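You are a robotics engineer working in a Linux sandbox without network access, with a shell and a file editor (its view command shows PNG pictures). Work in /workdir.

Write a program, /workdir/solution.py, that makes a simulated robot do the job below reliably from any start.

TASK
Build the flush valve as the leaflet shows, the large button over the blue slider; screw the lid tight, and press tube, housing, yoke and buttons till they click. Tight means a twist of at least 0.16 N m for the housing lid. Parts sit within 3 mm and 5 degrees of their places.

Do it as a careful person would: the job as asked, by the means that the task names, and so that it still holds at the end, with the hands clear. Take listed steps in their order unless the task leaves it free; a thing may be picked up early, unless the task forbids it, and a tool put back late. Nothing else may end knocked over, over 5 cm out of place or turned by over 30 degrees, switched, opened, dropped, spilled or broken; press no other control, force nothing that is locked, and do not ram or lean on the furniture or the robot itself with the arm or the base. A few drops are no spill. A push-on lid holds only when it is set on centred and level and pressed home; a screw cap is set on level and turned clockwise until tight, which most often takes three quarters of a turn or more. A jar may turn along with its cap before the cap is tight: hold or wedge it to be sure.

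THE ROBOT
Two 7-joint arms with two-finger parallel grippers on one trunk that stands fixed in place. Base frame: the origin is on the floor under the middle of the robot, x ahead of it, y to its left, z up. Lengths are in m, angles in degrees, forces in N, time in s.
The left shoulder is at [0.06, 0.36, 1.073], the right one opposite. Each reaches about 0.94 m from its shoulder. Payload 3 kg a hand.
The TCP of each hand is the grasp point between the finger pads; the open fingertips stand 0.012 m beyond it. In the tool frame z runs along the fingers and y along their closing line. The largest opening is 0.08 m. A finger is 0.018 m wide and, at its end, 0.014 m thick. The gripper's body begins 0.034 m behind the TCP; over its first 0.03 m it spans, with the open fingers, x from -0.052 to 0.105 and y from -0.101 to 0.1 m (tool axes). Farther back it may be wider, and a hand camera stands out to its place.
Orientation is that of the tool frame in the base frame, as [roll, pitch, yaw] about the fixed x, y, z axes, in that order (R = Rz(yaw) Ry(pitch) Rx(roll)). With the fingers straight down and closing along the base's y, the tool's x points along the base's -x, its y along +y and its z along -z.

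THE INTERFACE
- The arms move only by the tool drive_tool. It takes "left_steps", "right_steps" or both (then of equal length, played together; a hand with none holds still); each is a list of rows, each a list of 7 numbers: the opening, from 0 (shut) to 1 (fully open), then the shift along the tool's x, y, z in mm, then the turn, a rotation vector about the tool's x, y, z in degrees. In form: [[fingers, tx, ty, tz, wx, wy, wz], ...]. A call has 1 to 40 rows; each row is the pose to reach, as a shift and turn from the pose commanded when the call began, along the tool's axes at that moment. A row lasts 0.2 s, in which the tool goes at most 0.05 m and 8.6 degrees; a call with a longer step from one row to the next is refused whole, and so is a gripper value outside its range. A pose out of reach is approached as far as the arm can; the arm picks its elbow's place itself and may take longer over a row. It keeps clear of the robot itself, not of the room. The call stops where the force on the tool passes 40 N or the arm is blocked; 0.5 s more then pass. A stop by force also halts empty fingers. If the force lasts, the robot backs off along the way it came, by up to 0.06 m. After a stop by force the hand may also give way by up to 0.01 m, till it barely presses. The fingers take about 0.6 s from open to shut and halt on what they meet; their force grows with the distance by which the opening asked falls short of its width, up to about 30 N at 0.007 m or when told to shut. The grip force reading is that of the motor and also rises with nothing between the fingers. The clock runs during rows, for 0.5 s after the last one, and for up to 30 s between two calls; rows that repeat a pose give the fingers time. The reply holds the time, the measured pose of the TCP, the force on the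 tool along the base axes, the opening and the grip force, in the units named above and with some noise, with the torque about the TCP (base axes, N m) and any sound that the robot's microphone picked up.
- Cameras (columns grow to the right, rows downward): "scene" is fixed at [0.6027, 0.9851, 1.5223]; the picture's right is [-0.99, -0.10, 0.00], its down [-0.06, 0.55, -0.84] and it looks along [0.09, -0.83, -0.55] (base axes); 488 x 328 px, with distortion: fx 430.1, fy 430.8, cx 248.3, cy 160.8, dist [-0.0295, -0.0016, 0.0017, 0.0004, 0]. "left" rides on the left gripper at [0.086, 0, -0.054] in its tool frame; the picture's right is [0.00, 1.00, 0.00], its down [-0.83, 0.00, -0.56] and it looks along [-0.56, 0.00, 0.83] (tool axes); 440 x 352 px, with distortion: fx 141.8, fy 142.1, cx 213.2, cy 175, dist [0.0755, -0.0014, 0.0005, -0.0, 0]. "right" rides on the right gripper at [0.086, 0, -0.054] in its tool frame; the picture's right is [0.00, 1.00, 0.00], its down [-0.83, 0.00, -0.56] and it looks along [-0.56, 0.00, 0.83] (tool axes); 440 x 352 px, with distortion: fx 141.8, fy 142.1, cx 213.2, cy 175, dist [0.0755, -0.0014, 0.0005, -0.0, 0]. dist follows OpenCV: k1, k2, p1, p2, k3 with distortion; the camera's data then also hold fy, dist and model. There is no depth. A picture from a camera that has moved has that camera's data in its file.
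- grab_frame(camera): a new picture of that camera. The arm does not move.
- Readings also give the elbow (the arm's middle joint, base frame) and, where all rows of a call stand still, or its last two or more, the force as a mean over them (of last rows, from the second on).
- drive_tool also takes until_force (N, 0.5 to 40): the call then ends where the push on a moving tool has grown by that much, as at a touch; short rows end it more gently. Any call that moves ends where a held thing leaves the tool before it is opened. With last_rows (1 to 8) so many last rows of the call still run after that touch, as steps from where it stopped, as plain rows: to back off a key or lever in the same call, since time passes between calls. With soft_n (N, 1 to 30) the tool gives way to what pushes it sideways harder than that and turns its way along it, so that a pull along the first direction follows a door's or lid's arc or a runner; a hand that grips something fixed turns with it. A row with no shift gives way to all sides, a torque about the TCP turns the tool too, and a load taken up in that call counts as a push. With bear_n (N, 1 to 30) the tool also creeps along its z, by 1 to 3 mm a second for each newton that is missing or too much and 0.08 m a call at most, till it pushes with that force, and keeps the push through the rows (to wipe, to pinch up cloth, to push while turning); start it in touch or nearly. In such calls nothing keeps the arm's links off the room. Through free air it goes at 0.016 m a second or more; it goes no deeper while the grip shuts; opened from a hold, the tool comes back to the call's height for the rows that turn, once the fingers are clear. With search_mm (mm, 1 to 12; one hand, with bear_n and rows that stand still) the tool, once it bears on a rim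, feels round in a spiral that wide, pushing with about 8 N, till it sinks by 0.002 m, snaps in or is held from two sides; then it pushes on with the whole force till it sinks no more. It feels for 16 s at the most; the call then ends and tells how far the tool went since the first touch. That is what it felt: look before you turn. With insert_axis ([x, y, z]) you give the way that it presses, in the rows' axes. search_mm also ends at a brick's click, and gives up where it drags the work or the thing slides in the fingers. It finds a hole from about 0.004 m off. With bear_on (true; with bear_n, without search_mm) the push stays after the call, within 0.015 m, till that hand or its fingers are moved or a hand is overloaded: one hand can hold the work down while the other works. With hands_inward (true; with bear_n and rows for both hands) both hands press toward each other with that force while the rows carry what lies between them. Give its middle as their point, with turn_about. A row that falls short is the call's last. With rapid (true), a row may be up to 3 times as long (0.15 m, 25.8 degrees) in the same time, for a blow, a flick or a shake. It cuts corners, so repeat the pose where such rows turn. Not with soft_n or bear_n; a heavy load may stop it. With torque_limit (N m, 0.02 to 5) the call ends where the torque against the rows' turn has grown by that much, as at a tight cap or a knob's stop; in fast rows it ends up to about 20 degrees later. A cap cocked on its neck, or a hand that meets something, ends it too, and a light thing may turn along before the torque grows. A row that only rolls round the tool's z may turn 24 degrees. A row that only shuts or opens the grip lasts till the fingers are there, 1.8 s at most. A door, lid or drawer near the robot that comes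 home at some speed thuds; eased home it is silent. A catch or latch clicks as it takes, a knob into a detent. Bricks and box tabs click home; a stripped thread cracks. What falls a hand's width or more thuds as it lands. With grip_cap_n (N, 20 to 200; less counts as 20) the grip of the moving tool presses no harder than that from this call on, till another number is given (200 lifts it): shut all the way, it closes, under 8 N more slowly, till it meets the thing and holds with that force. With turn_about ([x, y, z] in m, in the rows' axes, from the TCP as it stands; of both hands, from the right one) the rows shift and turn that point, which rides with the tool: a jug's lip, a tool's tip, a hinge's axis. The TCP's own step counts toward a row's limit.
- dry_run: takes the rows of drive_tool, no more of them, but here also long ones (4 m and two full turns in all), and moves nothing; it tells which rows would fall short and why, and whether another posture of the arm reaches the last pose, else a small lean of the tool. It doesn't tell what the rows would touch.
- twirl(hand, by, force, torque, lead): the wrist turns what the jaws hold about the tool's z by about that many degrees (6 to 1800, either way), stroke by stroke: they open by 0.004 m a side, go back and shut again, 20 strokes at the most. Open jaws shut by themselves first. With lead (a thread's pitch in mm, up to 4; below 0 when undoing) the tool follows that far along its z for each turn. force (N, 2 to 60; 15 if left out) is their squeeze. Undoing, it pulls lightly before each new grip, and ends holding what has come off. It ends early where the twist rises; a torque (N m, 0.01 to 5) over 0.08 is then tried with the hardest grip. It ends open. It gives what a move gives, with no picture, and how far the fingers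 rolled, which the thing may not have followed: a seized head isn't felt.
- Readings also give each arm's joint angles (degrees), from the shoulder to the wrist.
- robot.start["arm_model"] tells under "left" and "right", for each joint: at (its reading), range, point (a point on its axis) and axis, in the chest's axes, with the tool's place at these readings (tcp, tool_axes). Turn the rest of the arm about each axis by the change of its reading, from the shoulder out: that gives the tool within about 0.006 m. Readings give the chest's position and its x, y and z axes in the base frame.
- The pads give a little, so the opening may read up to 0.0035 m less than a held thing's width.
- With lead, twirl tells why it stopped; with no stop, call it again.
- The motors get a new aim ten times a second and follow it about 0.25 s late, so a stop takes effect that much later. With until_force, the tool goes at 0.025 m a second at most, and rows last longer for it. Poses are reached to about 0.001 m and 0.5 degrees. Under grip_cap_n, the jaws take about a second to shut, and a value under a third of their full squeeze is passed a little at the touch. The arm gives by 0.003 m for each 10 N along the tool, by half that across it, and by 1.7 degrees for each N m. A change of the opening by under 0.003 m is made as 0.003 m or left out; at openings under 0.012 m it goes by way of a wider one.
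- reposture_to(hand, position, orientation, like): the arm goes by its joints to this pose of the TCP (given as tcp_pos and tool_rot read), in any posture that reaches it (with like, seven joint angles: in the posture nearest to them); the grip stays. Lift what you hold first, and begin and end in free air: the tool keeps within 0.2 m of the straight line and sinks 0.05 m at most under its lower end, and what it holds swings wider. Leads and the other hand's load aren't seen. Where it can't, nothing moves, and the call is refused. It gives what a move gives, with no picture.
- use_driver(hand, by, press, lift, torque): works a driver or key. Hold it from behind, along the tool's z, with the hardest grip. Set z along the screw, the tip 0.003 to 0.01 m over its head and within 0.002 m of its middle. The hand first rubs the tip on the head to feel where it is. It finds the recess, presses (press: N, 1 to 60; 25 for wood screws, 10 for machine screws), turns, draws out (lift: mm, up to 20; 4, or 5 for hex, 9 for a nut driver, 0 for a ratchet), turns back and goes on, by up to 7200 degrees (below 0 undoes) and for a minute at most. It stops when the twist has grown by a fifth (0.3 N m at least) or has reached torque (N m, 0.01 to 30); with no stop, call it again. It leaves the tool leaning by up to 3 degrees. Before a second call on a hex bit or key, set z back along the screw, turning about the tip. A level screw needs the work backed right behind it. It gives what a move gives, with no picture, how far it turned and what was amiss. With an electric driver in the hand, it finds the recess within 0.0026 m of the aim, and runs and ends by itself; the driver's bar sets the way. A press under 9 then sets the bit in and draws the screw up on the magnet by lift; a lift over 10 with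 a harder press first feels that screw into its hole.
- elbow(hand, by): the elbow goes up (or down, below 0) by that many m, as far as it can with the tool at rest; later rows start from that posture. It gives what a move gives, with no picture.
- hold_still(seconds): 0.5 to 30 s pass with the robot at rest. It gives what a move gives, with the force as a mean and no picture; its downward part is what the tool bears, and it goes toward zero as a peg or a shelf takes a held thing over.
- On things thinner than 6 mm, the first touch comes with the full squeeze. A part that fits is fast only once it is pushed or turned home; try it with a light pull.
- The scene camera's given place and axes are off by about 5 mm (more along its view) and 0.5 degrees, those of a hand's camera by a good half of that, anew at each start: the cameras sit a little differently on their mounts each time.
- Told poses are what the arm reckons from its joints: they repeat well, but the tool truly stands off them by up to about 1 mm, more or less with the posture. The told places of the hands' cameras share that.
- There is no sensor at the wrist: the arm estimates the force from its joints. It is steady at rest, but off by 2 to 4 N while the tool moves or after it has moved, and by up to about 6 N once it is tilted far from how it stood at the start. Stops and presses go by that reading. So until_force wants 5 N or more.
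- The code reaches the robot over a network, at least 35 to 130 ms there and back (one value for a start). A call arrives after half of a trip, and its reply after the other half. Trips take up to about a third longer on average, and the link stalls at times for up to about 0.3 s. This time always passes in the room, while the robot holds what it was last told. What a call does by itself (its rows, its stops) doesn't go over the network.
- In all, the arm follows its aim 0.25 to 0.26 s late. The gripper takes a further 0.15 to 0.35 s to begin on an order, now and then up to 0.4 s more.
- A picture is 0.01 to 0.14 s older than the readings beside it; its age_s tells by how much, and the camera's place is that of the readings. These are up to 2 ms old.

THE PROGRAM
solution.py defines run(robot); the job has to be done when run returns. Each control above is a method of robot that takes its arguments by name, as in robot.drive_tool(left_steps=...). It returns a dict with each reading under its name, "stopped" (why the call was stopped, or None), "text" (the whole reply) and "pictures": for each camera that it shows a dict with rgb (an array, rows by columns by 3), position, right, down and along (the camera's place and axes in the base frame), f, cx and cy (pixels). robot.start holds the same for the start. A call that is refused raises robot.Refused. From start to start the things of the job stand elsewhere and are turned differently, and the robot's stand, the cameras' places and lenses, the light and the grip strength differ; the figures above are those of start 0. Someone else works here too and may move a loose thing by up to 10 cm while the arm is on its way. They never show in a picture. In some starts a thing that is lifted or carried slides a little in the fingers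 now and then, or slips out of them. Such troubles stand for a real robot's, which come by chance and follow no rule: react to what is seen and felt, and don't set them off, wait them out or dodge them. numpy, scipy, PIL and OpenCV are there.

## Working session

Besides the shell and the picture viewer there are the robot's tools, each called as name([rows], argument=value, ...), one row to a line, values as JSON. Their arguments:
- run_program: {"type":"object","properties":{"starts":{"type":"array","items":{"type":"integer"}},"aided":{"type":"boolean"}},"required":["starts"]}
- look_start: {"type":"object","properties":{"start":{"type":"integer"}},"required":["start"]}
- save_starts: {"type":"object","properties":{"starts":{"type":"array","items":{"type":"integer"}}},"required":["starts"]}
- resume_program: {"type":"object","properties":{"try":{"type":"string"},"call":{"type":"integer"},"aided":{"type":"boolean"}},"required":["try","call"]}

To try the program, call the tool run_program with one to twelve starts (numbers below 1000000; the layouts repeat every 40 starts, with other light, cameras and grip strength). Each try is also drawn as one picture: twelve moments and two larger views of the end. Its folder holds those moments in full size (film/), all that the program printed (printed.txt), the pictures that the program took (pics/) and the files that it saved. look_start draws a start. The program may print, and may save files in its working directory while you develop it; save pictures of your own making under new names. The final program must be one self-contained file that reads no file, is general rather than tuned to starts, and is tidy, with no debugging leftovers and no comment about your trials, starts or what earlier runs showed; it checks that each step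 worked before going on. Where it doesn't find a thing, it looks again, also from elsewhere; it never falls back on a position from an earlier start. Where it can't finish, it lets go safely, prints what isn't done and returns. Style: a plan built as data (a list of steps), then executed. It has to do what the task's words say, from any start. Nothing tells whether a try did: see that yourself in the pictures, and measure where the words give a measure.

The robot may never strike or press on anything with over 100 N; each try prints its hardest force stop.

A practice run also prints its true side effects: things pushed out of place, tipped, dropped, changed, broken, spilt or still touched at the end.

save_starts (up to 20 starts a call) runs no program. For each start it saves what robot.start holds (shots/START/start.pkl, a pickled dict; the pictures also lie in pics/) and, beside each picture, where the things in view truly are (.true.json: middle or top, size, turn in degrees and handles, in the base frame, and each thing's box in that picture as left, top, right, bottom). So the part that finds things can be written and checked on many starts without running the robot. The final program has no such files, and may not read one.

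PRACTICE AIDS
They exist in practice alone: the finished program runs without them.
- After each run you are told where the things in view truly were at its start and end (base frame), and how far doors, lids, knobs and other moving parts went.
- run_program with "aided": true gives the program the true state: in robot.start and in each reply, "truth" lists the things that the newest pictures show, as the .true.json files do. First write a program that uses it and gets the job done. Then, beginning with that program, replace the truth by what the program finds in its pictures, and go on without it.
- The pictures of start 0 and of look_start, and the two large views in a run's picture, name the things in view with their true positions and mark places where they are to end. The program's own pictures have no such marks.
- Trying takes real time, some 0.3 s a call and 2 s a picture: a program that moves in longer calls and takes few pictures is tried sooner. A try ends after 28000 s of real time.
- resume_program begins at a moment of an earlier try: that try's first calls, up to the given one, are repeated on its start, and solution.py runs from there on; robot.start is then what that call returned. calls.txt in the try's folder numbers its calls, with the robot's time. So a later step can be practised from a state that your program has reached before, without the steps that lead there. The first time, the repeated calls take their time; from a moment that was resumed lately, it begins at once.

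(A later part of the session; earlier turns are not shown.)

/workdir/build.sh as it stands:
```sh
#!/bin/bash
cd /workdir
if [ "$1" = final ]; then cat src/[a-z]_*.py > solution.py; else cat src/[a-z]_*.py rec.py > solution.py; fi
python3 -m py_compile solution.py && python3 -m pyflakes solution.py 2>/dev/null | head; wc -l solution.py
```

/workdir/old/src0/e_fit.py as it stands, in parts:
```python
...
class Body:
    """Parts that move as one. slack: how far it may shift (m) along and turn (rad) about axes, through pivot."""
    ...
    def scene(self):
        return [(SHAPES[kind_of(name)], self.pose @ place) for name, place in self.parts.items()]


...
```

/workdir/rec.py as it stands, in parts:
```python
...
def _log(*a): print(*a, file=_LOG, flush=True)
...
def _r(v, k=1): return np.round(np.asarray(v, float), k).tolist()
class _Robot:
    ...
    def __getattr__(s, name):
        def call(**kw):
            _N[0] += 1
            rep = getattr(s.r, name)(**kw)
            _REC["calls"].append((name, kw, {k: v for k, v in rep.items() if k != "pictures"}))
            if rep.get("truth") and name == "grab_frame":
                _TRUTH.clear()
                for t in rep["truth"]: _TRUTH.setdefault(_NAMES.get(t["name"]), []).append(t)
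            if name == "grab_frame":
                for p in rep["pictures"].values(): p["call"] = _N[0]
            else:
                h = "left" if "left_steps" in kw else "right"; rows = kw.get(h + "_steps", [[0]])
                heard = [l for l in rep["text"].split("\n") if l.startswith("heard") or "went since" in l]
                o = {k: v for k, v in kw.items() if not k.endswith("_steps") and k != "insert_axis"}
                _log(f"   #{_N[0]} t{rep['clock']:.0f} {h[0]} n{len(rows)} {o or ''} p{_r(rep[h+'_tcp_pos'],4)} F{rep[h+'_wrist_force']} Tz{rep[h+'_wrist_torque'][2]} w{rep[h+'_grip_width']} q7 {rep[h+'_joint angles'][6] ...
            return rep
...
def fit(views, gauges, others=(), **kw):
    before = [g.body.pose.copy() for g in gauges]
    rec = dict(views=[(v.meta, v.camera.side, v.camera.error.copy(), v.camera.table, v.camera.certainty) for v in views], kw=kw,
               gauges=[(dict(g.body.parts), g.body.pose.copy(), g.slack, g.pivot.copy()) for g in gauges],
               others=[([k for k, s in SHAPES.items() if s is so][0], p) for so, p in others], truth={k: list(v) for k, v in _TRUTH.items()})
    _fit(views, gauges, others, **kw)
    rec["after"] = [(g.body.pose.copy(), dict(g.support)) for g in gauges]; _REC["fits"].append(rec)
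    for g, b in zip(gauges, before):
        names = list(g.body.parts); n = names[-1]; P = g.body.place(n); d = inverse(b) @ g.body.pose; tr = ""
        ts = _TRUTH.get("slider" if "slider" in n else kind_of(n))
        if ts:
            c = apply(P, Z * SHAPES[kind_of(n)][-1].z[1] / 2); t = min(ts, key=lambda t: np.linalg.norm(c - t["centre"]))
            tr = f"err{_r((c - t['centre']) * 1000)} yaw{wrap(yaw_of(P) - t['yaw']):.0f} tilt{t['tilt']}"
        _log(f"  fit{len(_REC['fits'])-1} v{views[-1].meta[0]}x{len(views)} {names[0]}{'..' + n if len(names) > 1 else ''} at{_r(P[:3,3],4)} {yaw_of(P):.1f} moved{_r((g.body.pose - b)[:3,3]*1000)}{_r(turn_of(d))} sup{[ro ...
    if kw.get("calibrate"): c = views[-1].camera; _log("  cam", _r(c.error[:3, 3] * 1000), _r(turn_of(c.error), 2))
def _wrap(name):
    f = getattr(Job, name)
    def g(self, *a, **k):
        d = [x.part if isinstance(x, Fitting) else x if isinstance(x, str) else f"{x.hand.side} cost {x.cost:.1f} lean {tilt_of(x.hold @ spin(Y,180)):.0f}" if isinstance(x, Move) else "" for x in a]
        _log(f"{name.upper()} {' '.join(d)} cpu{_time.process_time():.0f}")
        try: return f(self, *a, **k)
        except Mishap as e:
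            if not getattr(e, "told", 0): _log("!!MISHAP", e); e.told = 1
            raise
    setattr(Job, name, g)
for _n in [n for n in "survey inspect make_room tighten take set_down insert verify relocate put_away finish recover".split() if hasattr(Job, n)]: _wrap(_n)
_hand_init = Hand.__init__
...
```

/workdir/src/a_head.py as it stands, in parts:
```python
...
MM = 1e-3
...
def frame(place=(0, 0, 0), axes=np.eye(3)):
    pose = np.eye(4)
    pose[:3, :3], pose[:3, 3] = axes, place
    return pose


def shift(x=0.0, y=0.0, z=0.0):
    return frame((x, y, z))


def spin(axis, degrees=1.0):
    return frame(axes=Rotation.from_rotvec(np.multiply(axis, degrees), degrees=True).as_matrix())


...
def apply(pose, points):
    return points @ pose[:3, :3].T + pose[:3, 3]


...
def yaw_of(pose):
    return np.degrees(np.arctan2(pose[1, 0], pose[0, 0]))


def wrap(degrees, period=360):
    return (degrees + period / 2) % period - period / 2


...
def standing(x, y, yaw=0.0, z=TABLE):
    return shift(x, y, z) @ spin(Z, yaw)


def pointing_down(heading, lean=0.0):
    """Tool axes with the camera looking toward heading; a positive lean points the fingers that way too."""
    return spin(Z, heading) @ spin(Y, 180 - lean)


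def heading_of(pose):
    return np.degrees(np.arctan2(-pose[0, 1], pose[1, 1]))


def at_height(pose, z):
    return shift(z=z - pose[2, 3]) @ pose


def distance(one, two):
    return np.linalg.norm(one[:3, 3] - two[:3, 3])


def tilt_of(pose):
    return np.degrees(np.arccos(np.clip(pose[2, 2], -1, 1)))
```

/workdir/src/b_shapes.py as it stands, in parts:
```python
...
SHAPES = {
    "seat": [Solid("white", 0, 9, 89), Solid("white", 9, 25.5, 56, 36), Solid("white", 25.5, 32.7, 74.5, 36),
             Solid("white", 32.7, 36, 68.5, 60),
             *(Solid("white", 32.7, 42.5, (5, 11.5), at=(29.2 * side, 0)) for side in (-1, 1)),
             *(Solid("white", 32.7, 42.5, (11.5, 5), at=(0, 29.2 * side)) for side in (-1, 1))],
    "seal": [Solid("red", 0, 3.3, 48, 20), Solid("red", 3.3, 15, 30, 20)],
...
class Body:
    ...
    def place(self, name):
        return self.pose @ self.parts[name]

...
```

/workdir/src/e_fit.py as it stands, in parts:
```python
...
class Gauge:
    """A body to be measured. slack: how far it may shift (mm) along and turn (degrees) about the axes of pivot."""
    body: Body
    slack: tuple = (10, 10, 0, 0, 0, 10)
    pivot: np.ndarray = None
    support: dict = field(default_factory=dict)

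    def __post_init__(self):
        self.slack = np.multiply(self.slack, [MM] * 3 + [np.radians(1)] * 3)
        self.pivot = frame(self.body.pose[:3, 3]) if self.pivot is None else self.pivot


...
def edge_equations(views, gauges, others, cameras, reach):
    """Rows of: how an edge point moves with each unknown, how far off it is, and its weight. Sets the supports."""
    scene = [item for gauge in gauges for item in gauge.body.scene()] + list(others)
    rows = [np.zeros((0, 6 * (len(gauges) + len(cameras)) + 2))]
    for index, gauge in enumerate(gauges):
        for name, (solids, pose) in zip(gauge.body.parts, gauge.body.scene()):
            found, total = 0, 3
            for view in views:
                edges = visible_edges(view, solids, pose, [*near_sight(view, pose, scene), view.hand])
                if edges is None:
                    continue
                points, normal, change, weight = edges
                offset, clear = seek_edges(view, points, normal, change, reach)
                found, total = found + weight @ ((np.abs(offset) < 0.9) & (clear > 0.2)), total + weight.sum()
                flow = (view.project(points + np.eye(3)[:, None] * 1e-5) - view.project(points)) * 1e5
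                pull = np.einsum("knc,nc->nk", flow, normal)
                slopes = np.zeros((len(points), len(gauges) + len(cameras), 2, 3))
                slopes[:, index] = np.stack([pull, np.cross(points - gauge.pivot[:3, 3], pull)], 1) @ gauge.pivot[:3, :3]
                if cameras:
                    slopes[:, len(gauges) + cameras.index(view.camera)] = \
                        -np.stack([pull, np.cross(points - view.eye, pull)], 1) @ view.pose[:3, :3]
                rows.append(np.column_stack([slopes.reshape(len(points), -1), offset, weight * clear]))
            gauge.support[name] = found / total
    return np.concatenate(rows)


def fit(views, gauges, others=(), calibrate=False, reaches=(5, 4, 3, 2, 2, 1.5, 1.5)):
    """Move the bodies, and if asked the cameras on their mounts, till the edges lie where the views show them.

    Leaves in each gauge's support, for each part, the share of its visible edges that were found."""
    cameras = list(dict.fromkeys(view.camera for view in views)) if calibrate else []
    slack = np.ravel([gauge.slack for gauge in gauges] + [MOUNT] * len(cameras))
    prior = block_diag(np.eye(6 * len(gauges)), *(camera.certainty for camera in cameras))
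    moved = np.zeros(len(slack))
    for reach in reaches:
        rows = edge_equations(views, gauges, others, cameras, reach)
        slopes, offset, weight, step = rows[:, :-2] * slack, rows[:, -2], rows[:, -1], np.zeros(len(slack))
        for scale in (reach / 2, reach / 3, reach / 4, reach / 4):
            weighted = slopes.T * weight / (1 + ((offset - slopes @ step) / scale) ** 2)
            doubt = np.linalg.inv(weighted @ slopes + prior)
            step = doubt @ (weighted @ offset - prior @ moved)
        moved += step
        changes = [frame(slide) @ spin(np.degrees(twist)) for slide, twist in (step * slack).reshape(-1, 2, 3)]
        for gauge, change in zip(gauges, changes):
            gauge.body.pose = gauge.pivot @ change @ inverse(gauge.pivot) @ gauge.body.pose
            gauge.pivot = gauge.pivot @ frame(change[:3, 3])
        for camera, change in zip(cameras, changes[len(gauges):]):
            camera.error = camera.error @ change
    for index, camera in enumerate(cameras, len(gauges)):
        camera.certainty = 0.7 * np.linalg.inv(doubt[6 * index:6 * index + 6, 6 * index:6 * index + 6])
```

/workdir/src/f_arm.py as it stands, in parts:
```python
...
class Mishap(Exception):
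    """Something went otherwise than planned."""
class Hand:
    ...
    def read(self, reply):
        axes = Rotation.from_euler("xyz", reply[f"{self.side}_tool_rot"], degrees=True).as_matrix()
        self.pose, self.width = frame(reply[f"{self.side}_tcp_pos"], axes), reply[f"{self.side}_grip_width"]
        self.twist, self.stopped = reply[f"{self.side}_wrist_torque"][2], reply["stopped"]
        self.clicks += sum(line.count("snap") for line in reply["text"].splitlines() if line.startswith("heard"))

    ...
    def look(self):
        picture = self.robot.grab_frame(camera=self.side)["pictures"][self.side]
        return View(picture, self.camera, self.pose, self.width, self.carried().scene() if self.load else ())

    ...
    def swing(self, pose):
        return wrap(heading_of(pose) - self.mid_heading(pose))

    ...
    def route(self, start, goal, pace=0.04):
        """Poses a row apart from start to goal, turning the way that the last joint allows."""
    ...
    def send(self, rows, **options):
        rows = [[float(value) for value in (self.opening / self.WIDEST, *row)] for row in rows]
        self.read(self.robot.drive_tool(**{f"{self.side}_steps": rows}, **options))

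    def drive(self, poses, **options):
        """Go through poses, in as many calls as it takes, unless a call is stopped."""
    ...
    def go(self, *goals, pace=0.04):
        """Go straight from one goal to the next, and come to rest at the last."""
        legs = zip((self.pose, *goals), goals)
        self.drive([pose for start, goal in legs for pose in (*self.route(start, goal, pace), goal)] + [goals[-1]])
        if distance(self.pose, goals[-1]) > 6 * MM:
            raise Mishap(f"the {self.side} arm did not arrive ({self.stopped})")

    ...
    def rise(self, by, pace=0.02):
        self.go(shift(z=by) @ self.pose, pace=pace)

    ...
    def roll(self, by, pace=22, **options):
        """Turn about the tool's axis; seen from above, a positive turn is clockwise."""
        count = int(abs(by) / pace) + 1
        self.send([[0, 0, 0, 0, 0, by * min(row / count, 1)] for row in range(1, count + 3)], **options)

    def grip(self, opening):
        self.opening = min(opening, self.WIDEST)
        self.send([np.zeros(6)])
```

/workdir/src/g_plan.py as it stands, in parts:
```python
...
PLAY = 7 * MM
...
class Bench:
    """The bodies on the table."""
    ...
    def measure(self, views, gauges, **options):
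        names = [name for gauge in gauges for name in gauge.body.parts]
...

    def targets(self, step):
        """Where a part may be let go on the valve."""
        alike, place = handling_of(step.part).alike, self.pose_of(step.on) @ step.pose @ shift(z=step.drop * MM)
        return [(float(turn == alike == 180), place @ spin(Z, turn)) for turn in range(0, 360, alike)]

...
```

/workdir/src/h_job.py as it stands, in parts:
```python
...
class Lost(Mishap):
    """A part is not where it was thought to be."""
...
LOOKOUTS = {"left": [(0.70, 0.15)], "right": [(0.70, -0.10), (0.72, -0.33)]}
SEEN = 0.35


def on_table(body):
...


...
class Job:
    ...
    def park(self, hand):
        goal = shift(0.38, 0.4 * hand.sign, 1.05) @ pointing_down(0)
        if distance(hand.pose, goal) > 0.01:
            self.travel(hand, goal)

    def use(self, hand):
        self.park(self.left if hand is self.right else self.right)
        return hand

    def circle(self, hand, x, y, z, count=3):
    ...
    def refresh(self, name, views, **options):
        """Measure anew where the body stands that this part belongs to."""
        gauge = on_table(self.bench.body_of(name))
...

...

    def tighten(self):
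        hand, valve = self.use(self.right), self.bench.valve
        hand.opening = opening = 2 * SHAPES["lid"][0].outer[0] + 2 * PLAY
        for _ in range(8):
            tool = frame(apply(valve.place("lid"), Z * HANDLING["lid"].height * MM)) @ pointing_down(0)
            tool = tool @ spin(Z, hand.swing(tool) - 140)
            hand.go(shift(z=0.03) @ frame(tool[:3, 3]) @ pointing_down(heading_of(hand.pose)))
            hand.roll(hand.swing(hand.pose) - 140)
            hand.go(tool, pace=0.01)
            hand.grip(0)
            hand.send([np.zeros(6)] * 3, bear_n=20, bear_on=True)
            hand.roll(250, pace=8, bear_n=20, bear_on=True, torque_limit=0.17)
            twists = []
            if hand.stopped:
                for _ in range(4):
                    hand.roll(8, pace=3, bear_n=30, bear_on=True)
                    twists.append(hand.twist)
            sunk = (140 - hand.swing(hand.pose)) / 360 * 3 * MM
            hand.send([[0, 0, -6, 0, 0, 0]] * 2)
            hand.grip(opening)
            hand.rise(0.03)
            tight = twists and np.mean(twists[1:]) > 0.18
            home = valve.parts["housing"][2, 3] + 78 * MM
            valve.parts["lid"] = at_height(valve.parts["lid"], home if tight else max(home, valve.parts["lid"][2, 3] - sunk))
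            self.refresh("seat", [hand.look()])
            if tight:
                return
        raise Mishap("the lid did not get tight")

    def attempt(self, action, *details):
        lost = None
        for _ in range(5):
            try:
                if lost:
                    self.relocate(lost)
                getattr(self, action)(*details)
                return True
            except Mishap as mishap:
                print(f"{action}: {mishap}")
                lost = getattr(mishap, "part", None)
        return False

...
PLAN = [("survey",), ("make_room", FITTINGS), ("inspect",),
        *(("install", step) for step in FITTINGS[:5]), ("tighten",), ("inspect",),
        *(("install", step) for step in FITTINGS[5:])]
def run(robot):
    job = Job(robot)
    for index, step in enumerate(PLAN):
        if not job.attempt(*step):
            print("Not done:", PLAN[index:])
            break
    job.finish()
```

```bash
cd /workdir; python3 - <<'E'
def sub(p,a,b,n=1):
    s=open(p).read(); assert s.count(a)>=1,(p,a); open(p,'w').write(s.replace(a,b) if n==0 else s.replace(a,b,n))
f='src/e_fit.py'
sub(f,'''    support: dict = field(default_factory=dict)
''','''    support: dict = field(default_factory=dict)
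    score: float = 0.0
''')
sub(f,'''        for name, (solids, pose) in zip(gauge.body.parts, gauge.body.scene()):
            found, total = 0, 3
''','''        counts = np.zeros((len(gauge.body.parts), 2)) + (0, 3)
        for count, (solids, pose) in zip(counts, gauge.body.scene()):
''')
sub(f,'''                found, total = found + weight @ ((np.abs(offset) < 0.9) & (clear > 0.2)), total + weight.sum()
''','''                count += weight @ ((np.abs(offset) < 0.9) & (clear > 0.2)), weight.sum()
''')
sub(f,'''            gauge.support[name] = found / total
''','''        gauge.support = dict(zip(gauge.body.parts, counts[:, 0] / counts[:, 1]))
        gauge.score = counts[:, 0].sum() / counts[:, 1].sum()
''')
sub(f,"Leaves in each gauge's support, for each part, the share of its visible edges that were found.","Each gauge is left with the share of the visible edges that were found: support by parts, score in all.")
f='src/f_arm.py'
sub(f,'''        self.twist, self.stopped = reply[f"{self.side}_wrist_torque"][2], reply["stopped"]
''','''        self.joints, self.stopped = reply[f"{self.side}_joint angles"], reply["stopped"]
''')
sub(f,'''        if distance(self.pose, goals[-1]) > 6 * MM:
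            raise''','''        if distance(self.pose, goals[-1]) > 3 * MM and not self.stopped:
            self.drive(self.route(self.pose, goals[-1], pace) + [goals[-1]] * 2)
        if distance(self.pose, goals[-1]) > 6 * MM:
            raise''')
sub(f,'''    def grip(self, opening):''','''    def raise_elbow(self):
        """An elbow that has sunk to one side takes from the range of the last joint."""
        if abs(self.joints[6] + 45 - self.sign * self.swing(self.pose)) > 15:
            self.read(self.robot.elbow(hand=self.side, by=0.15))

    def grip(self, opening):''')
f='src/g_plan.py'
sub(f,'''    def targets(self, step):''','''    def best_fit(self, views, gauges, **options):
        """Measure one body from several guesses; the gauge that ends best."""
        for gauge in gauges:
            self.measure(views, [gauge], **options)
        return max(gauges, key=lambda gauge: gauge.score)

    def targets(self, step):''')
f='src/h_job.py'
sub(f,"shift(0.38, 0.4 * hand.sign, 1.05)","shift(0.63, 0.6 * hand.sign, 1.0)")
sub(f,'''        self.park(self.left if hand is self.right else self.right)
''','''        self.park(self.left if hand is self.right else self.right)
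        hand.raise_elbow()
''')
s=open(f).read()
a=s.index("    def tighten(self):"); b=s.index("    def attempt(")
s=s[:a]+'''    def stroke(self, by, **options):
        """Take the lid anew and turn it clockwise under a push. Tells if the twist stopped that, and how far the valve turned along."""
        hand, valve = self.right, self.bench.valve
        hand.opening = opening = 2 * SHAPES["lid"][0].outer[0] + 2 * PLAY
        tool = frame(apply(valve.place("lid"), Z * 19 * MM)) @ pointing_down(0)
        hand.go(shift(z=0.03) @ frame(tool[:3, 3]) @ pointing_down(heading_of(hand.pose)))
        hand.roll(hand.swing(hand.pose) - by / 2)
        hand.raise_elbow()
        hand.go(tool @ spin(Z, hand.swing(tool) - by / 2), pace=0.01)
        hand.grip(0)
        if abs(hand.width - opening + 2 * PLAY) > 4 * MM:
            hand.grip(opening)
            hand.rise(0.04)
            raise Lost("lid")
        hand.send([np.zeros(6)] * 3, bear_n=options["bear_n"], bear_on=True)
        hand.roll(by, bear_on=True, **options)
        stopped, sunk = bool(hand.stopped), (by / 2 - hand.swing(hand.pose)) / 360 * PITCH
        hand.grip(opening)
        hand.rise(0.03)
        lowest = valve.parts["housing"] @ shift(z=SHAPES["housing"][0].z[1])
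        valve.parts["lid"] = at_height(lowest, max(lowest[2, 3], valve.parts["lid"][2, 3] - sunk))
        views, before = [hand.look()], yaw_of(valve.pose)
        self.refresh("seat", views)
        guesses = [on_table(Body(valve.parts, standing(*valve.pose[:2, 3], before + turn))) for turn in range(0, -170, -10)]
        valve.pose = self.bench.best_fit(views, guesses, reaches=(5, 3, 2, 1.5)).body.pose
        return stopped, wrap(before - yaw_of(valve.pose))

    def tighten(self):
        """Pressed down with 30 N the valve holds on the table up to about 0.3 N m: once it turns along, the lid is tight."""
        self.use(self.right)
        for _ in range(9):
            snug, spun = self.stroke(250, pace=8, bear_n=22, torque_limit=0.18)
            if (snug or spun > 20) and self.stroke(50, pace=4, bear_n=30)[1] > 28:
                return
        raise Mishap("the lid did not get tight")

'''+s[b:]
s=s.replace("SEEN = 0.35\n","SEEN = 0.35\nPITCH = 3 * MM\n")
s=s.replace('''            print("Not done:", PLAN[index:])''','''            print("Not done:", ", ".join(getattr(each[-1], "part", each[0]) for each in PLAN[index:]))''')
open(f,'w').write(s)
f='rec.py'
sub(f,'''h = "left" if "left_steps" in kw else "right";''','''h = kw.get("hand") or ("left" if "left_steps" in kw else "right");''')
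sub(f,'''    for g, b in zip(gauges, before):
''','''    for g, b in zip(gauges, before) if not _QUIET else ():
''')
sub(f,'''def _wrap(name):''','''_QUIET = []
_best = Bench.best_fit
def _bf(self, views, gauges, **kw):
    _QUIET.append(1); n = len(_REC["fits"])
    try: g = _best(self, views, gauges, **kw)
    finally: _QUIET.pop()
    P = g.body.pose
    _log(f"  best fit{n + [id(x) for x in gauges].index(id(g))} v{views[-1].meta[0]} {list(g.body.parts)[-1]} at{_r(P[:3,3],4)} {yaw_of(P):.1f} tilt{tilt_of(P):.0f} scores{[int(100*x.score) for x in gauges]}")
    return g
Bench.best_fit = _bf
def _wrap(name):''')
sub(f,"make_room tighten take","make_room tighten stroke take")
E
./build.sh
```

```text
1297 solution.py
```

run_program(starts=[40,41,43,44,45,46,47,48,49,50,51,52], aided=true)

```text
start 40: the simulator could not run this start; take another

start 41: the simulator could not run this start; take another

start 43: the program did not end by itself; ended at 43 s after 28 calls; force stops 0; side effects: none; picture: runs/021_start43/film.png
truly, at the start (base frame, m): valve seat middle [0.71, -0.077, 0.761], turned -68.0 degrees; valve seal middle [0.589, -0.028, 0.748], turned -61.0 degrees; ring float middle [0.623, 0.17, 0.757], turned -81.0 degrees; guide post middle [0.798, -0.247, 0.788], turned -78.0 degrees; level slider middle [0.657, -0.203, 0.752], turned -104.0 degrees; guide post middle [0.809, -0.3, 0.788], turned -78.0 degrees; level slider middle [0.661, -0.253, 0.752], turned -72.0 degrees; lift tube middle [0.785, -0.187, 0.804], turned -78.0 degrees; valve housing middle [0.789, 0.064, 0.785], turned -96.0 degrees; housing lid middle [0.814, 0.214, 0.748], turned -74.0 degrees; button yoke middle [0.74, -0.403, 0.752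], turned -122.0 degrees; large push button middle [0.714, -0.195, 0.749], turned -91.0 degrees; small push button middle [0.662, -0.298, 0.749], turned -99.0 degrees; post stand middle [0.797, -0.243, 0.754], turned -78.0 degrees
truly, at the end (base frame, m): valve seat middle [0.71, -0.077, 0.761], turned -68.0 degrees; valve seal middle [0.589, -0.028, 0.748], turned -61.0 degrees; ring float middle [0.623, 0.17, 0.757], turned -81.0 degrees; guide post middle [0.798, -0.247, 0.788], turned -78.0 degrees; level slider middle [0.657, -0.203, 0.752], turned -104.0 degrees; guide post middle [0.809, -0.3, 0.788], turned -78.0 degrees; level slider middle [0.661, -0.253, 0.752], turned -72.0 degrees; lift tube middle [0.785, -0.187, 0.804], turned -78.0 degrees; valve housing middle [0.789, 0.064, 0.785], turned -96.0 degrees; housing lid middle [0.814, 0.214, 0.748], turned -74.0 degrees; button yoke middle [0.74, -0.403, 0.752], turned -122.0 degrees; large push button middle [0.714, -0.195, 0.749], turned -91.0 degrees; small push button middle [0.662, -0.298, 0.749], turned -99.0 degrees; post stand middle [0.797, -0.243, 0.754], turned -78.0 degrees; valve leaflet middle [1.023, -0.193, 0.873], turned -106.0 degrees

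start 44: the simulator could not run this start; take another

start 45: the program ran to its end; ended at 555 s after 240 calls; force stops 0; side effects: none; picture: runs/021_start45/film.png
truly, at the start (base frame, m): valve seat middle [0.724, -0.065, 0.761], turned -110.0 degrees; valve seal middle [0.584, -0.025, 0.748], turned -77.0 degrees; ring float middle [0.586, 0.072, 0.757], turned -126.0 degrees; guide post middle [0.86, -0.331, 0.788], turned -120.0 degrees; level slider middle [0.647, -0.243, 0.752], turned -118.0 degrees; guide post middle [0.833, -0.378, 0.788], turned -120.0 degrees; level slider middle [0.557, -0.225, 0.752], turned -100.0 degrees; lift tube middle [0.892, -0.278, 0.804], turned -120.0 degrees; valve housing middle [0.7, 0.146, 0.785], turned -72.0 degrees; housing lid middle [0.691, 0.284, 0.748], turned -111.0 degrees; button yoke middle [0.706, -0.463, 0.752], turned -67.0 degrees; large push button middle [0.728, -0.246, 0.749], turned -69.0 degrees; small push button middle [0.663, -0.323, 0.749], turned -65.0 degrees; post stand middle [0.862, -0.328, 0.754], turned -120.0 degrees
truly, at the end (base frame, m): 
install: the right arm did not arrive (stopped in row 13 (right hand): the held thing left the tool; the commanded pose is now the measured one)
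install: the lid is not where it was
install: the lid does not sit right
install: the lid did not go in
install: the lid did not go in
Not done: lid, tighten, inspect, post #1, post #2, blue slider, green slider, yoke, large button, small button

start 46: the program ran to its end; ended at 358 s after 181 calls; force stops 0; side effects: none; picture: runs/021_start46/film.png
truly, at the start (base frame, m): valve seat middle [0.66, -0.067, 0.761], turned -119.0 degrees; valve seal middle [0.627, 0.069, 0.748], turned -91.0 degrees; ring float middle [0.594, 0.138, 0.757], turned -78.0 degrees; guide post middle [0.821, -0.306, 0.788], turned -67.0 degrees; level slider middle [0.557, -0.162, 0.752], turned -110.0 degrees; guide post middle [0.842, -0.356, 0.788], turned -67.0 degrees; level slider middle [0.696, -0.181, 0.752], turned -101.0 degrees; lift tube middle [0.796, -0.249, 0.804], turned -67.0 degrees; valve housing middle [0.704, 0.101, 0.785], turned -91.0 degrees; housing lid middle [0.603, 0.226, 0.748], turned -124.0 degrees; button yoke middle [0.614, -0.438, 0.752], turned -95.0 degrees; large push button middle [0.68, -0.23, 0.749], turned -93.0 degrees; small push button middle [0.673, -0.29, 0.749], turned -126.0 degrees; post stand middle [0.819, -0.303, 0.754], turned -67.0 degrees
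truly, at the end (base frame, m): valve seat middle [0.654, -0.063, 0.761], turned -118.0 degrees; valve seal middle [0.654, -0.064, 0.782], turned -108.0 degrees; ring float middle [0.594, 0.138, 0.757], turned -78.0 degrees; guide post middle [0.821, -0.306, 0.788], turned -67.0 degrees; level slider middle [0.557, -0.162, 0.752], turned -110.0 degrees; guide post middle [0.842, -0.356, 0.788], turned -67.0 degrees; level slider middle [0.696, -0.181, 0.752], turned -101.0 degrees; lift tube middle [0.796, -0.249, 0.804], turned -67.0 degrees; valve housing middle [0.704, 0.101, 0.785], turned -91.0 degrees; housing lid middle [0.603, 0.226, 0.748], turned -124.0 degrees; button yoke middle [0.614, -0.438, 0.752], turned -95.0 degrees; large push button middle [0.68, -0.23, 0.749], turned -93.0 degrees; small push button middle [0.673, -0.29, 0.749], turned -126.0 degrees; post stand middle [0.819, -0.303, 0.754], turned -67.0 degrees
install: the seal did not go in
install: the seal is not where it was
install: the seal is not where it was
install: the seal is not where it was
install: the seal is not where it was
Not done: seal, tube, float, housing, lid, tighten, inspect, post #1, post #2, blue slider, green slider, yoke, large button, small button

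start 47: the simulator could not run this start; take another

start 48: the simulator could not run this start; take another

start 49: the simulator could not run this start; take another

start 50: the program ran to its end; ended at 844 s after 345 calls; force stops 1, the hardest at 40 N; side effects: none; picture: runs/021_start50/film.png
truly, at the start (base frame, m): valve seat middle [0.684, -0.06, 0.761], turned -127.0 degrees; valve seal middle [0.588, 0.047, 0.748], turned -81.0 degrees; ring float middle [0.612, 0.154, 0.757], turned -95.0 degrees; guide post middle [0.785, -0.347, 0.788], turned -84.0 degrees; level slider middle [0.643, -0.2, 0.752], turned -139.0 degrees; guide post middle [0.79, -0.401, 0.788], turned -84.0 degrees; level slider middle [0.56, -0.317, 0.752], turned -75.0 degrees; lift tube middle [0.779, -0.286, 0.804], turned -84.0 degrees; valve housing middle [0.769, 0.103, 0.785], turned -69.0 degrees; housing lid middle [0.799, 0.241, 0.748], turned -68.0 degrees; button yoke middle [0.7, -0.416, 0.752], turned -74.0 degrees; large push button middle [0.791, -0.181, 0.749], turned -58.0 degrees; small push button middle [0.608, -0.28, 0.749], turned -122.0 degrees
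truly, at the end (base frame, m): valve seat middle [0.694, -0.053, 0.761], turned 179.0 degrees; guide post middle [0.735, -0.054, 0.844], turned -2.0 degrees; level slider middle [0.643, -0.2, 0.752], turned -139.0 degrees; guide post middle [0.541, -0.129, 0.78], turned -75.0 degrees; level slider middle [0.56, -0.317, 0.752], turned -75.0 degrees; lift tube middle [0.695, -0.053, 0.826], turned -121.0 degrees; valve housing middle [0.694, -0.053, 0.819], turned 178.0 degrees; housing lid middle [0.694, -0.053, 0.86], turned -137.0 degrees; button yoke middle [0.7, -0.416, 0.752], turned -74.0 degrees; large push button middle [0.791, -0.181, 0.749], turned -58.0 degrees; small push button middle [0.608, -0.28, 0.749], turned -122.0 degrees; post stand middle [0.784, -0.343, 0.754], turned -84.0 degrees
install: the post #2 did not go in
install: the post #2 did not go in
install: the post #2 did not go in
install: the post #2 did not go in
install: the post #2 did not go in
Not done: post #2, blue slider, green slider, yoke, large button, small button

start 51: the simulator could not run this start; take another

start 52: the simulator could not run this start; take another
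```

```bash
cd /workdir; ls; ls runs | tail -20; wc -l src/*.py; cat build.sh; free -m; nproc
```

```text
__pycache__
build.sh
dev.py
dims.py
old
p1.py
pics
rec.py
runs
shots
solution.py
src
start0
t2.py
t3.py
t4.py
tmp
tools.py
017_start5
017_start6
017_start7
017_start8
017_start9
018_start2
019_start42
020_start42
021_start40
021_start41
021_start43
021_start44
021_start45
021_start46
021_start47
021_start48
021_start49
021_start50
021_start51
021_start52
   79 src/a_head.py
  139 src/b_shapes.py
  117 src/c_view.py
   55 src/d_find.py
  122 src/e_fit.py
  173 src/f_arm.py
  173 src/g_plan.py
  361 src/h_job.py
 1219 total
#!/bin/bash
cd /workdir
if [ "$1" = final ]; then cat src/[a-z]_*.py > solution.py; else cat src/[a-z]_*.py rec.py > solution.py; fi
python3 -m py_compile solution.py && python3 -m pyflakes solution.py 2>/dev/null | head; wc -l solution.py
               total        used        free      shared  buff/cache   available
Mem:            3984         328        3707          13         146        3656
Swap:              0           0           0
2
```

```bash
cd /workdir; cat src/a_head.py src/b_shapes.py src/c_view.py
```

```text
import copy
import itertools
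from dataclasses import dataclass, field
from functools import cached_property

import cv2
import numpy as np
from scipy import ndimage
from scipy.linalg import block_diag
from scipy.spatial.transform import Rotation

MM = 1e-3
TABLE = 0.74
X, Y, Z = np.eye(3)


# ---------------------------------------------------------------- poses (4 x 4)

def frame(place=(0, 0, 0), axes=np.eye(3)):
    pose = np.eye(4)
    pose[:3, :3], pose[:3, 3] = axes, place
    return pose


def shift(x=0.0, y=0.0, z=0.0):
    return frame((x, y, z))


def spin(axis, degrees=1.0):
    return frame(axes=Rotation.from_rotvec(np.multiply(axis, degrees), degrees=True).as_matrix())


def inverse(pose):
    return frame(-pose[:3, :3].T @ pose[:3, 3], pose[:3, :3].T)


def apply(pose, points):
    return points @ pose[:3, :3].T + pose[:3, 3]


def turn_of(pose):
    return Rotation.from_matrix(pose[:3, :3]).as_rotvec(degrees=True)


def yaw_of(pose):
    return np.degrees(np.arctan2(pose[1, 0], pose[0, 0]))


def wrap(degrees, period=360):
    return (degrees + period / 2) % period - period / 2


def unit(vectors):
    return vectors / np.maximum(np.linalg.norm(vectors, axis=-1, keepdims=True), 1e-12)


def standing(x, y, yaw=0.0, z=TABLE):
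    return shift(x, y, z) @ spin(Z, yaw)


def pointing_down(heading, lean=0.0):
    """Tool axes with the camera looking toward heading; a positive lean points the fingers that way too."""
    return spin(Z, heading) @ spin(Y, 180 - lean)


def heading_of(pose):
    return np.degrees(np.arctan2(-pose[0, 1], pose[1, 1]))


def at_height(pose, z):
    return shift(z=z - pose[2, 3]) @ pose


def distance(one, two):
    return np.linalg.norm(one[:3, 3] - two[:3, 3])


def tilt_of(pose):
    return np.degrees(np.arccos(np.clip(pose[2, 2], -1, 1)))


# ---------------------------------------------------------------- shapes

class Solid:
    """An upright prism, given in mm: round (a diameter) or square-cut (two sides), maybe with a hole."""

    def __init__(self, stuff, low, high, outer, hole=None, at=(0, 0)):
        self.stuff, self.z = stuff, np.array([low, high]) * MM
        self.outer = np.atleast_1d(outer) * MM / 2
        self.hole = None if hole is None else np.atleast_1d(hole) * MM / 2
        self.at = np.array([*at, 0]) * MM

    @staticmethod
    def _crossing(half, origin, rays):
        if len(half) == 1:
            slant = rays[:, 0] ** 2 + rays[:, 1] ** 2
            middle = -(origin[..., 0] * rays[:, 0] + origin[..., 1] * rays[:, 1]) / slant
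            square = middle ** 2 - (origin[..., 0] ** 2 + origin[..., 1] ** 2 - half[0] ** 2) / slant
            root = np.sign(square) * np.sqrt(np.abs(square))
            return middle - root, middle + root
        one, two = (-half - origin[..., :2]) / rays[:, :2], (half - origin[..., :2]) / rays[:, :2]
        near, far = np.minimum(one, two), np.maximum(one, two)
        return np.maximum(near[:, 0], near[:, 1]), np.minimum(far[:, 0], far[:, 1])

    def hit(self, origin, rays):
        """How far each ray goes till it meets the solid, and on which face: 0 end, 1 outside, 2 inside."""
        origin = origin - self.at
        one, two = ((z - origin[..., 2]) / rays[:, 2] for z in self.z)
        enter, leave = self._crossing(self.outer, origin, rays)
        end = np.minimum(one, two)
        far, leave = np.maximum(end, enter), np.minimum(np.maximum(one, two), leave)
        face = (enter > end).astype(int)
        if self.hole is not None:
            enter, wall = self._crossing(self.hole, origin, rays)
            within = (enter < far) & (far < wall)
            far, face = np.where(within, wall, far), np.where(within, 2, face)
        return np.where((far < leave) & (far > 0), far, np.inf), face

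    def outline(self, eye, step):
        """Points on the solid's edges and on its contours as seen from eye, with their directions."""
        lines, points, along = [], [], []
        for half in (self.outer, self.hole):
            if half is None:
                continue
            if len(half) == 1:
                angle = np.linspace(0, 2 * np.pi, max(8, int(2 * np.pi * half[0] / step)), endpoint=False)
                ring = np.stack([np.cos(angle), np.sin(angle), 0 * angle], 1)
                points += [ring * half[0] + Z * z for z in self.z]
                along += [np.cross(Z, ring)] * 2
                away = eye[:2] - self.at[:2]
                corners = []
                if half is self.outer and np.hypot(*away) > half[0]:
                    angle = np.arctan2(away[1], away[0]) + np.array([-1, 1]) * np.arccos(half[0] / np.hypot(*away))
                    corners = np.stack([np.cos(angle), np.sin(angle)], 1) * half[0]
            else:
                corners = np.array([(-1, -1), (1, -1), (1, 1), (-1, 1)]) * half
                lines += [((*corners[k - 1], z), (*corners[k], z)) for k in range(4) for z in self.z]
            lines += [((*corner, self.z[0]), (*corner, self.z[1])) for corner in corners]
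        for start, end in np.array(lines):
            count = int(np.linalg.norm(end - start) / step)
            points.append(start + np.outer((np.arange(count) + 1) / (count + 1), end - start))
            along.append(np.tile(unit(end - start), (count, 1)))
        return np.concatenate(points) + self.at, np.concatenate(along)

    @cached_property
    def points(self):
        return self.outline(10 * X, 2 * MM)[0]


STUFFS = ("table", "wood", "white", "chrome", "dark", "red", "yellow", "teal", "blue", "green", "paper", "hand")
STUFF = {name: index for index, name in enumerate(STUFFS)}

SHAPES = {
    "seat": [Solid("white", 0, 9, 89), Solid("white", 9, 25.5, 56, 36), Solid("white", 25.5, 32.7, 74.5, 36),
             Solid("white", 32.7, 36, 68.5, 60),
             *(Solid("white", 32.7, 42.5, (5, 11.5), at=(29.2 * side, 0)) for side in (-1, 1)),
             *(Solid("white", 32.7, 42.5, (11.5, 5), at=(0, 29.2 * side)) for side in (-1, 1))],
    "seal": [Solid("red", 0, 3.3, 48, 20), Solid("red", 3.3, 15, 30, 20)],
    "tube": [Solid("dark", 0, 12, 18.5), Solid("dark", 12, 17.5, 32), Solid("dark", 17.5, 96, 23.5, 18.6)],
    "float": [Solid("yellow", 0, 33, 43.4, 25)],
    "housing": [Solid("white", 0, 77.5, 57.8, 53),
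                *(Solid("white", 27, 43.7, (19, 21.8), (8.8, 8.8), at=(40.9 * side, 0)) for side in (-1, 1)),
                Solid("white", 77.5, 89.3, 50.7, 44.7)],
    "lid": [Solid("teal", 0, 12, 58.5, 52), Solid("teal", 12, 14.8, 58.5, 25.8)],
    "post": [Solid("dark", 0, 79.8, (7.7, 7.7))],
    "blue slider": [Solid("blue", 0, 23.6, (19.5, 25.8), (9, 9))],
    "green slider": [Solid("green", 0, 23.6, (19.5, 25.8), (9, 9))],
    "yoke": [*(Solid("white", 0, 8, (20, 21.8), at=(39.9 * side, 0)) for side in (-1, 1)),
             Solid("white", 8, 14, (99.8, 21.8)), Solid("chrome", 14, 17, (63.2, 36)),
             Solid("chrome", 17, 24.8, (38.6, 36), (33, 30.2), at=(-12.3, 0)),
             Solid("chrome", 17, 24.8, (27.6, 36), (22.2, 30.2), at=(17.8, 0))],
    "large button": [Solid("chrome", 0, 17.7, (31.2, 28.2)),
                     *(Solid("blue", 17.7, 17.9, 8, at=(6 * side, 0)) for side in (-1, 1))],
    "small button": [Solid("chrome", 0, 17.7, (20, 28.2)), Solid("green", 17.7, 17.9, 8)],
    "stand": [Solid("wood", 0, 27.6, (170, 60.5))],
    "leaflet foot": [Solid("paper", 0, 1, (420, 60), at=(0, 30))],
    "leaflet": [Solid("paper", 0, min(1.45 * (back + 10), 270), (424, 10), at=(0, back + 5)) for back in range(0, 200, 10)],
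}


def kind_of(name):
    return name.split(" #")[0]


@dataclass(eq=False)
class Body:
    """Parts that move as one, each with its place in the body."""
    parts: dict
    pose: np.ndarray

    def place(self, name):
        return self.pose @ self.parts[name]

    def scene(self):
        return [(SHAPES[kind_of(name)], self.place(name)) for name in self.parts]

    def points(self):
        return np.concatenate([apply(pose, solid.points) for solids, pose in self.scene() for solid in solids])


def single(name, pose):
    return Body({name: np.eye(4)}, pose)


def cast(scene, origin, rays):
    """Trace rays through a scene of (solids, pose) pairs and onto the table: distance, stuff, face, item."""
    with np.errstate(divide="ignore"):
        far = np.where(rays[:, 2] < 0, (TABLE - origin[..., 2]) / rays[:, 2], np.inf)
    stuff, face, item = np.zeros(len(rays), int), np.zeros(len(rays), int), np.full(len(rays), -1)
    for index, (solids, pose) in enumerate(scene):
        start, ways = apply(inverse(pose), origin), rays @ pose[:3, :3]
        ways = np.where(np.abs(ways) < 1e-6, 1e-6, ways)
        for solid in solids:
            met, side = solid.hit(start, ways)
            nearer = met < far
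            far[nearer], face[nearer] = met[nearer], side[nearer]
            stuff[nearer], item[nearer] = STUFF[solid.stuff], index
    return far, stuff, face, item


# ---------------------------------------------------------------- pictures

# Colours are taken relative to the table's, which takes out the light and the camera's colour cast.
COLOURS = {"table": (0.85, 0.85, 0.85), "wood": (0.9, 0.81, 0.71), "white": (1.25, 1.43, 1.74),
           "chrome": (0.9, 1.05, 1.3), "dark": (0.45, 0.5, 0.6), "red": (1.1, 0.5, 0.5),
           "yellow": (1.62, 1.55, 0.76), "teal": (0.44, 1.03, 1.27), "blue": (0.51, 0.88, 1.72),
           "green": (0.62, 1.22, 0.83), "paper": (1.4, 1.55, 1.75), "hand": (0.4, 0.4, 0.5)}
TINTS = {"table": (0, 0.02), "wood": (0.12, -0.2), "white": (-0.12, 0.25), "red": (0.7, -0.35),
         "yellow": (0.07, -0.65), "teal": (-0.6, 0.55), "blue": (-0.3, 0.85), "green": (-0.55, -0.05)}
FACE_SHADES = np.array([1, 0.65, 0.4])
CHROMA = 2.0


def opponent(rgb):
    red, green, blue = np.moveaxis(np.asarray(rgb), -1, 0)
    return np.stack([(red + green + blue) / 3, CHROMA * (red - green), CHROMA * (blue - (red + green) / 2)], -1)


def fingers(width):
    """The fingers and the palm in the tool frame, a little enlarged: what hides things from the hand's camera."""
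    half = width / MM / 2
    return [Solid("hand", -130, -31, (52, 212)),
            *(Solid("hand", low, high, (wide, thick), at=(0, side * (half + inner + thick / 2)))
              for side in (-1, 1)
              for low, high, wide, inner, thick in ((-11, 14, 22, -1, 17), (-22, -6, 24, 1, 22), (-40, -16, 28, 3, 28)))]


class Camera:
    """What holds for all pictures of one hand's camera: the error of its mount and the colour of the table in it."""

    def __init__(self):
        self.error, self.certainty, self.tables = np.eye(4), np.eye(6), []

    @property
    def table(self):
        return np.median(self.tables, 0)


class View:
    """One picture of a hand's camera; load is the scene of what the hand holds."""

    def __init__(self, picture, camera, tool, width, load=()):
        self.camera, self.hand, self.load = camera, (fingers(width), tool), load
        self.rgb = cv2.GaussianBlur(np.asarray(picture["rgb"], np.float32), (0, 0), 0.6)
        left, _, right = np.linalg.svd(np.array([picture["right"], picture["down"], picture["along"]]).T)
        self.told = frame(picture["position"], left @ right)
        self.focus = np.array([picture["f"], picture.get("fy", picture["f"])])
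        self.middle = np.array([picture["cx"], picture["cy"]])
        self.dist = np.array(picture.get("dist", np.zeros(5)), float)
        self.size = np.array(self.rgb.shape[1::-1])

    @property
    def pose(self):
        return self.told @ self.camera.error

    @property
    def eye(self):
        return self.pose[:3, 3]

    def _distort(self, x, y):
        k1, k2, p1, p2, k3 = self.dist
        r2 = np.minimum(x * x + y * y, 9)
        gain = 1 + r2 * (k1 + r2 * (k2 + r2 * k3))
        return np.stack([x * gain + 2 * p1 * x * y + p2 * (r2 + 2 * x * x),
                         y * gain + 2 * p2 * x * y + p1 * (r2 + 2 * y * y)], -1)

    def project(self, points):
        seen = apply(inverse(self.pose), points)
        depth = np.maximum(seen[..., 2], 1e-3)
        return self._distort(seen[..., 0] / depth, seen[..., 1] / depth) * self.focus + self.middle

    def rays(self, pixels):
        flat = cv2.undistortPoints(((pixels - self.middle) / self.focus).reshape(-1, 1, 2), np.eye(3), self.dist)[:, 0]
        return unit(np.column_stack([flat, np.ones(len(flat))])) @ self.pose[:3, :3].T

    def inside(self, pixels, margin=2):
        return np.all((pixels > margin) & (pixels < self.size - 1 - margin), axis=-1)

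    @staticmethod
    def sample(image, pixels, how=cv2.INTER_LINEAR):
        """Values of an image at a grid (rows by columns by 2) of pixels."""
        return cv2.remap(image, pixels.astype(np.float32), None, how)

    def table_colour(self):
        """The commonest colour of the work area in this picture."""
        points = np.stack(np.meshgrid(np.arange(0.54, 0.85, 0.006), np.arange(-0.5, 0.35, 0.006), [TABLE]), -1)
        points = points.reshape(-1, 3)
        pixels = self.project(points)
        free = self.inside(pixels) & (cast([self.hand], self.eye, unit(points - self.eye))[3] < 0)
        colours = self.sample(self.rgb, pixels[free][None])[0] + 1
        level = colours.mean(1, keepdims=True)
        tints = colours / level
        tint = np.median(tints, 0)
        for reach in (0.1, 0.05, 0.03):
            tint = np.mean(tints[np.argsort(np.linalg.norm(tints - tint, axis=1))[:int(len(tints) * (0.4 + 4 * reach))]], 0)
        return tint * np.median(level)

    @cached_property
    def colours(self):
        return opponent((self.rgb + 1) / self.camera.table).astype(np.float32)

    @cached_property
    def shares(self):
        """For each stuff a map of the pixels that look like it; the map of "hand" marks those that the hand leaves free."""
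        level, tint = self.colours[..., 0], self.colours[..., 1:] / self.colours[..., :1] / CHROMA
        names = list(TINTS)
        nearest = np.argmin([((tint - TINTS[name]) ** 2).sum(-1) for name in names], 0)
        looks = {name: nearest == index for index, name in enumerate(names)}
        looks["chrome"] = looks["white"]
        looks["dark"] = looks["white"] & (level < 0.85) | (looks["table"] | looks["wood"]) & (level < 0.45)
        looks["paper"] = ~(looks["table"] & (tint[..., 1] < 0.08) | looks["wood"])
        pixels = np.stack(np.meshgrid(*map(np.arange, self.size)), -1)[::2, ::2]
        free = cast([self.hand, *self.load], self.eye, self.rays(pixels.reshape(-1, 2)))[3] < 0
        looks["hand"] = cv2.resize(free.reshape(pixels.shape[:2]).astype(np.uint8), tuple(self.size)) > 0
        return {name: (mask & looks["hand"]).astype(np.float32) for name, mask in looks.items()}
```

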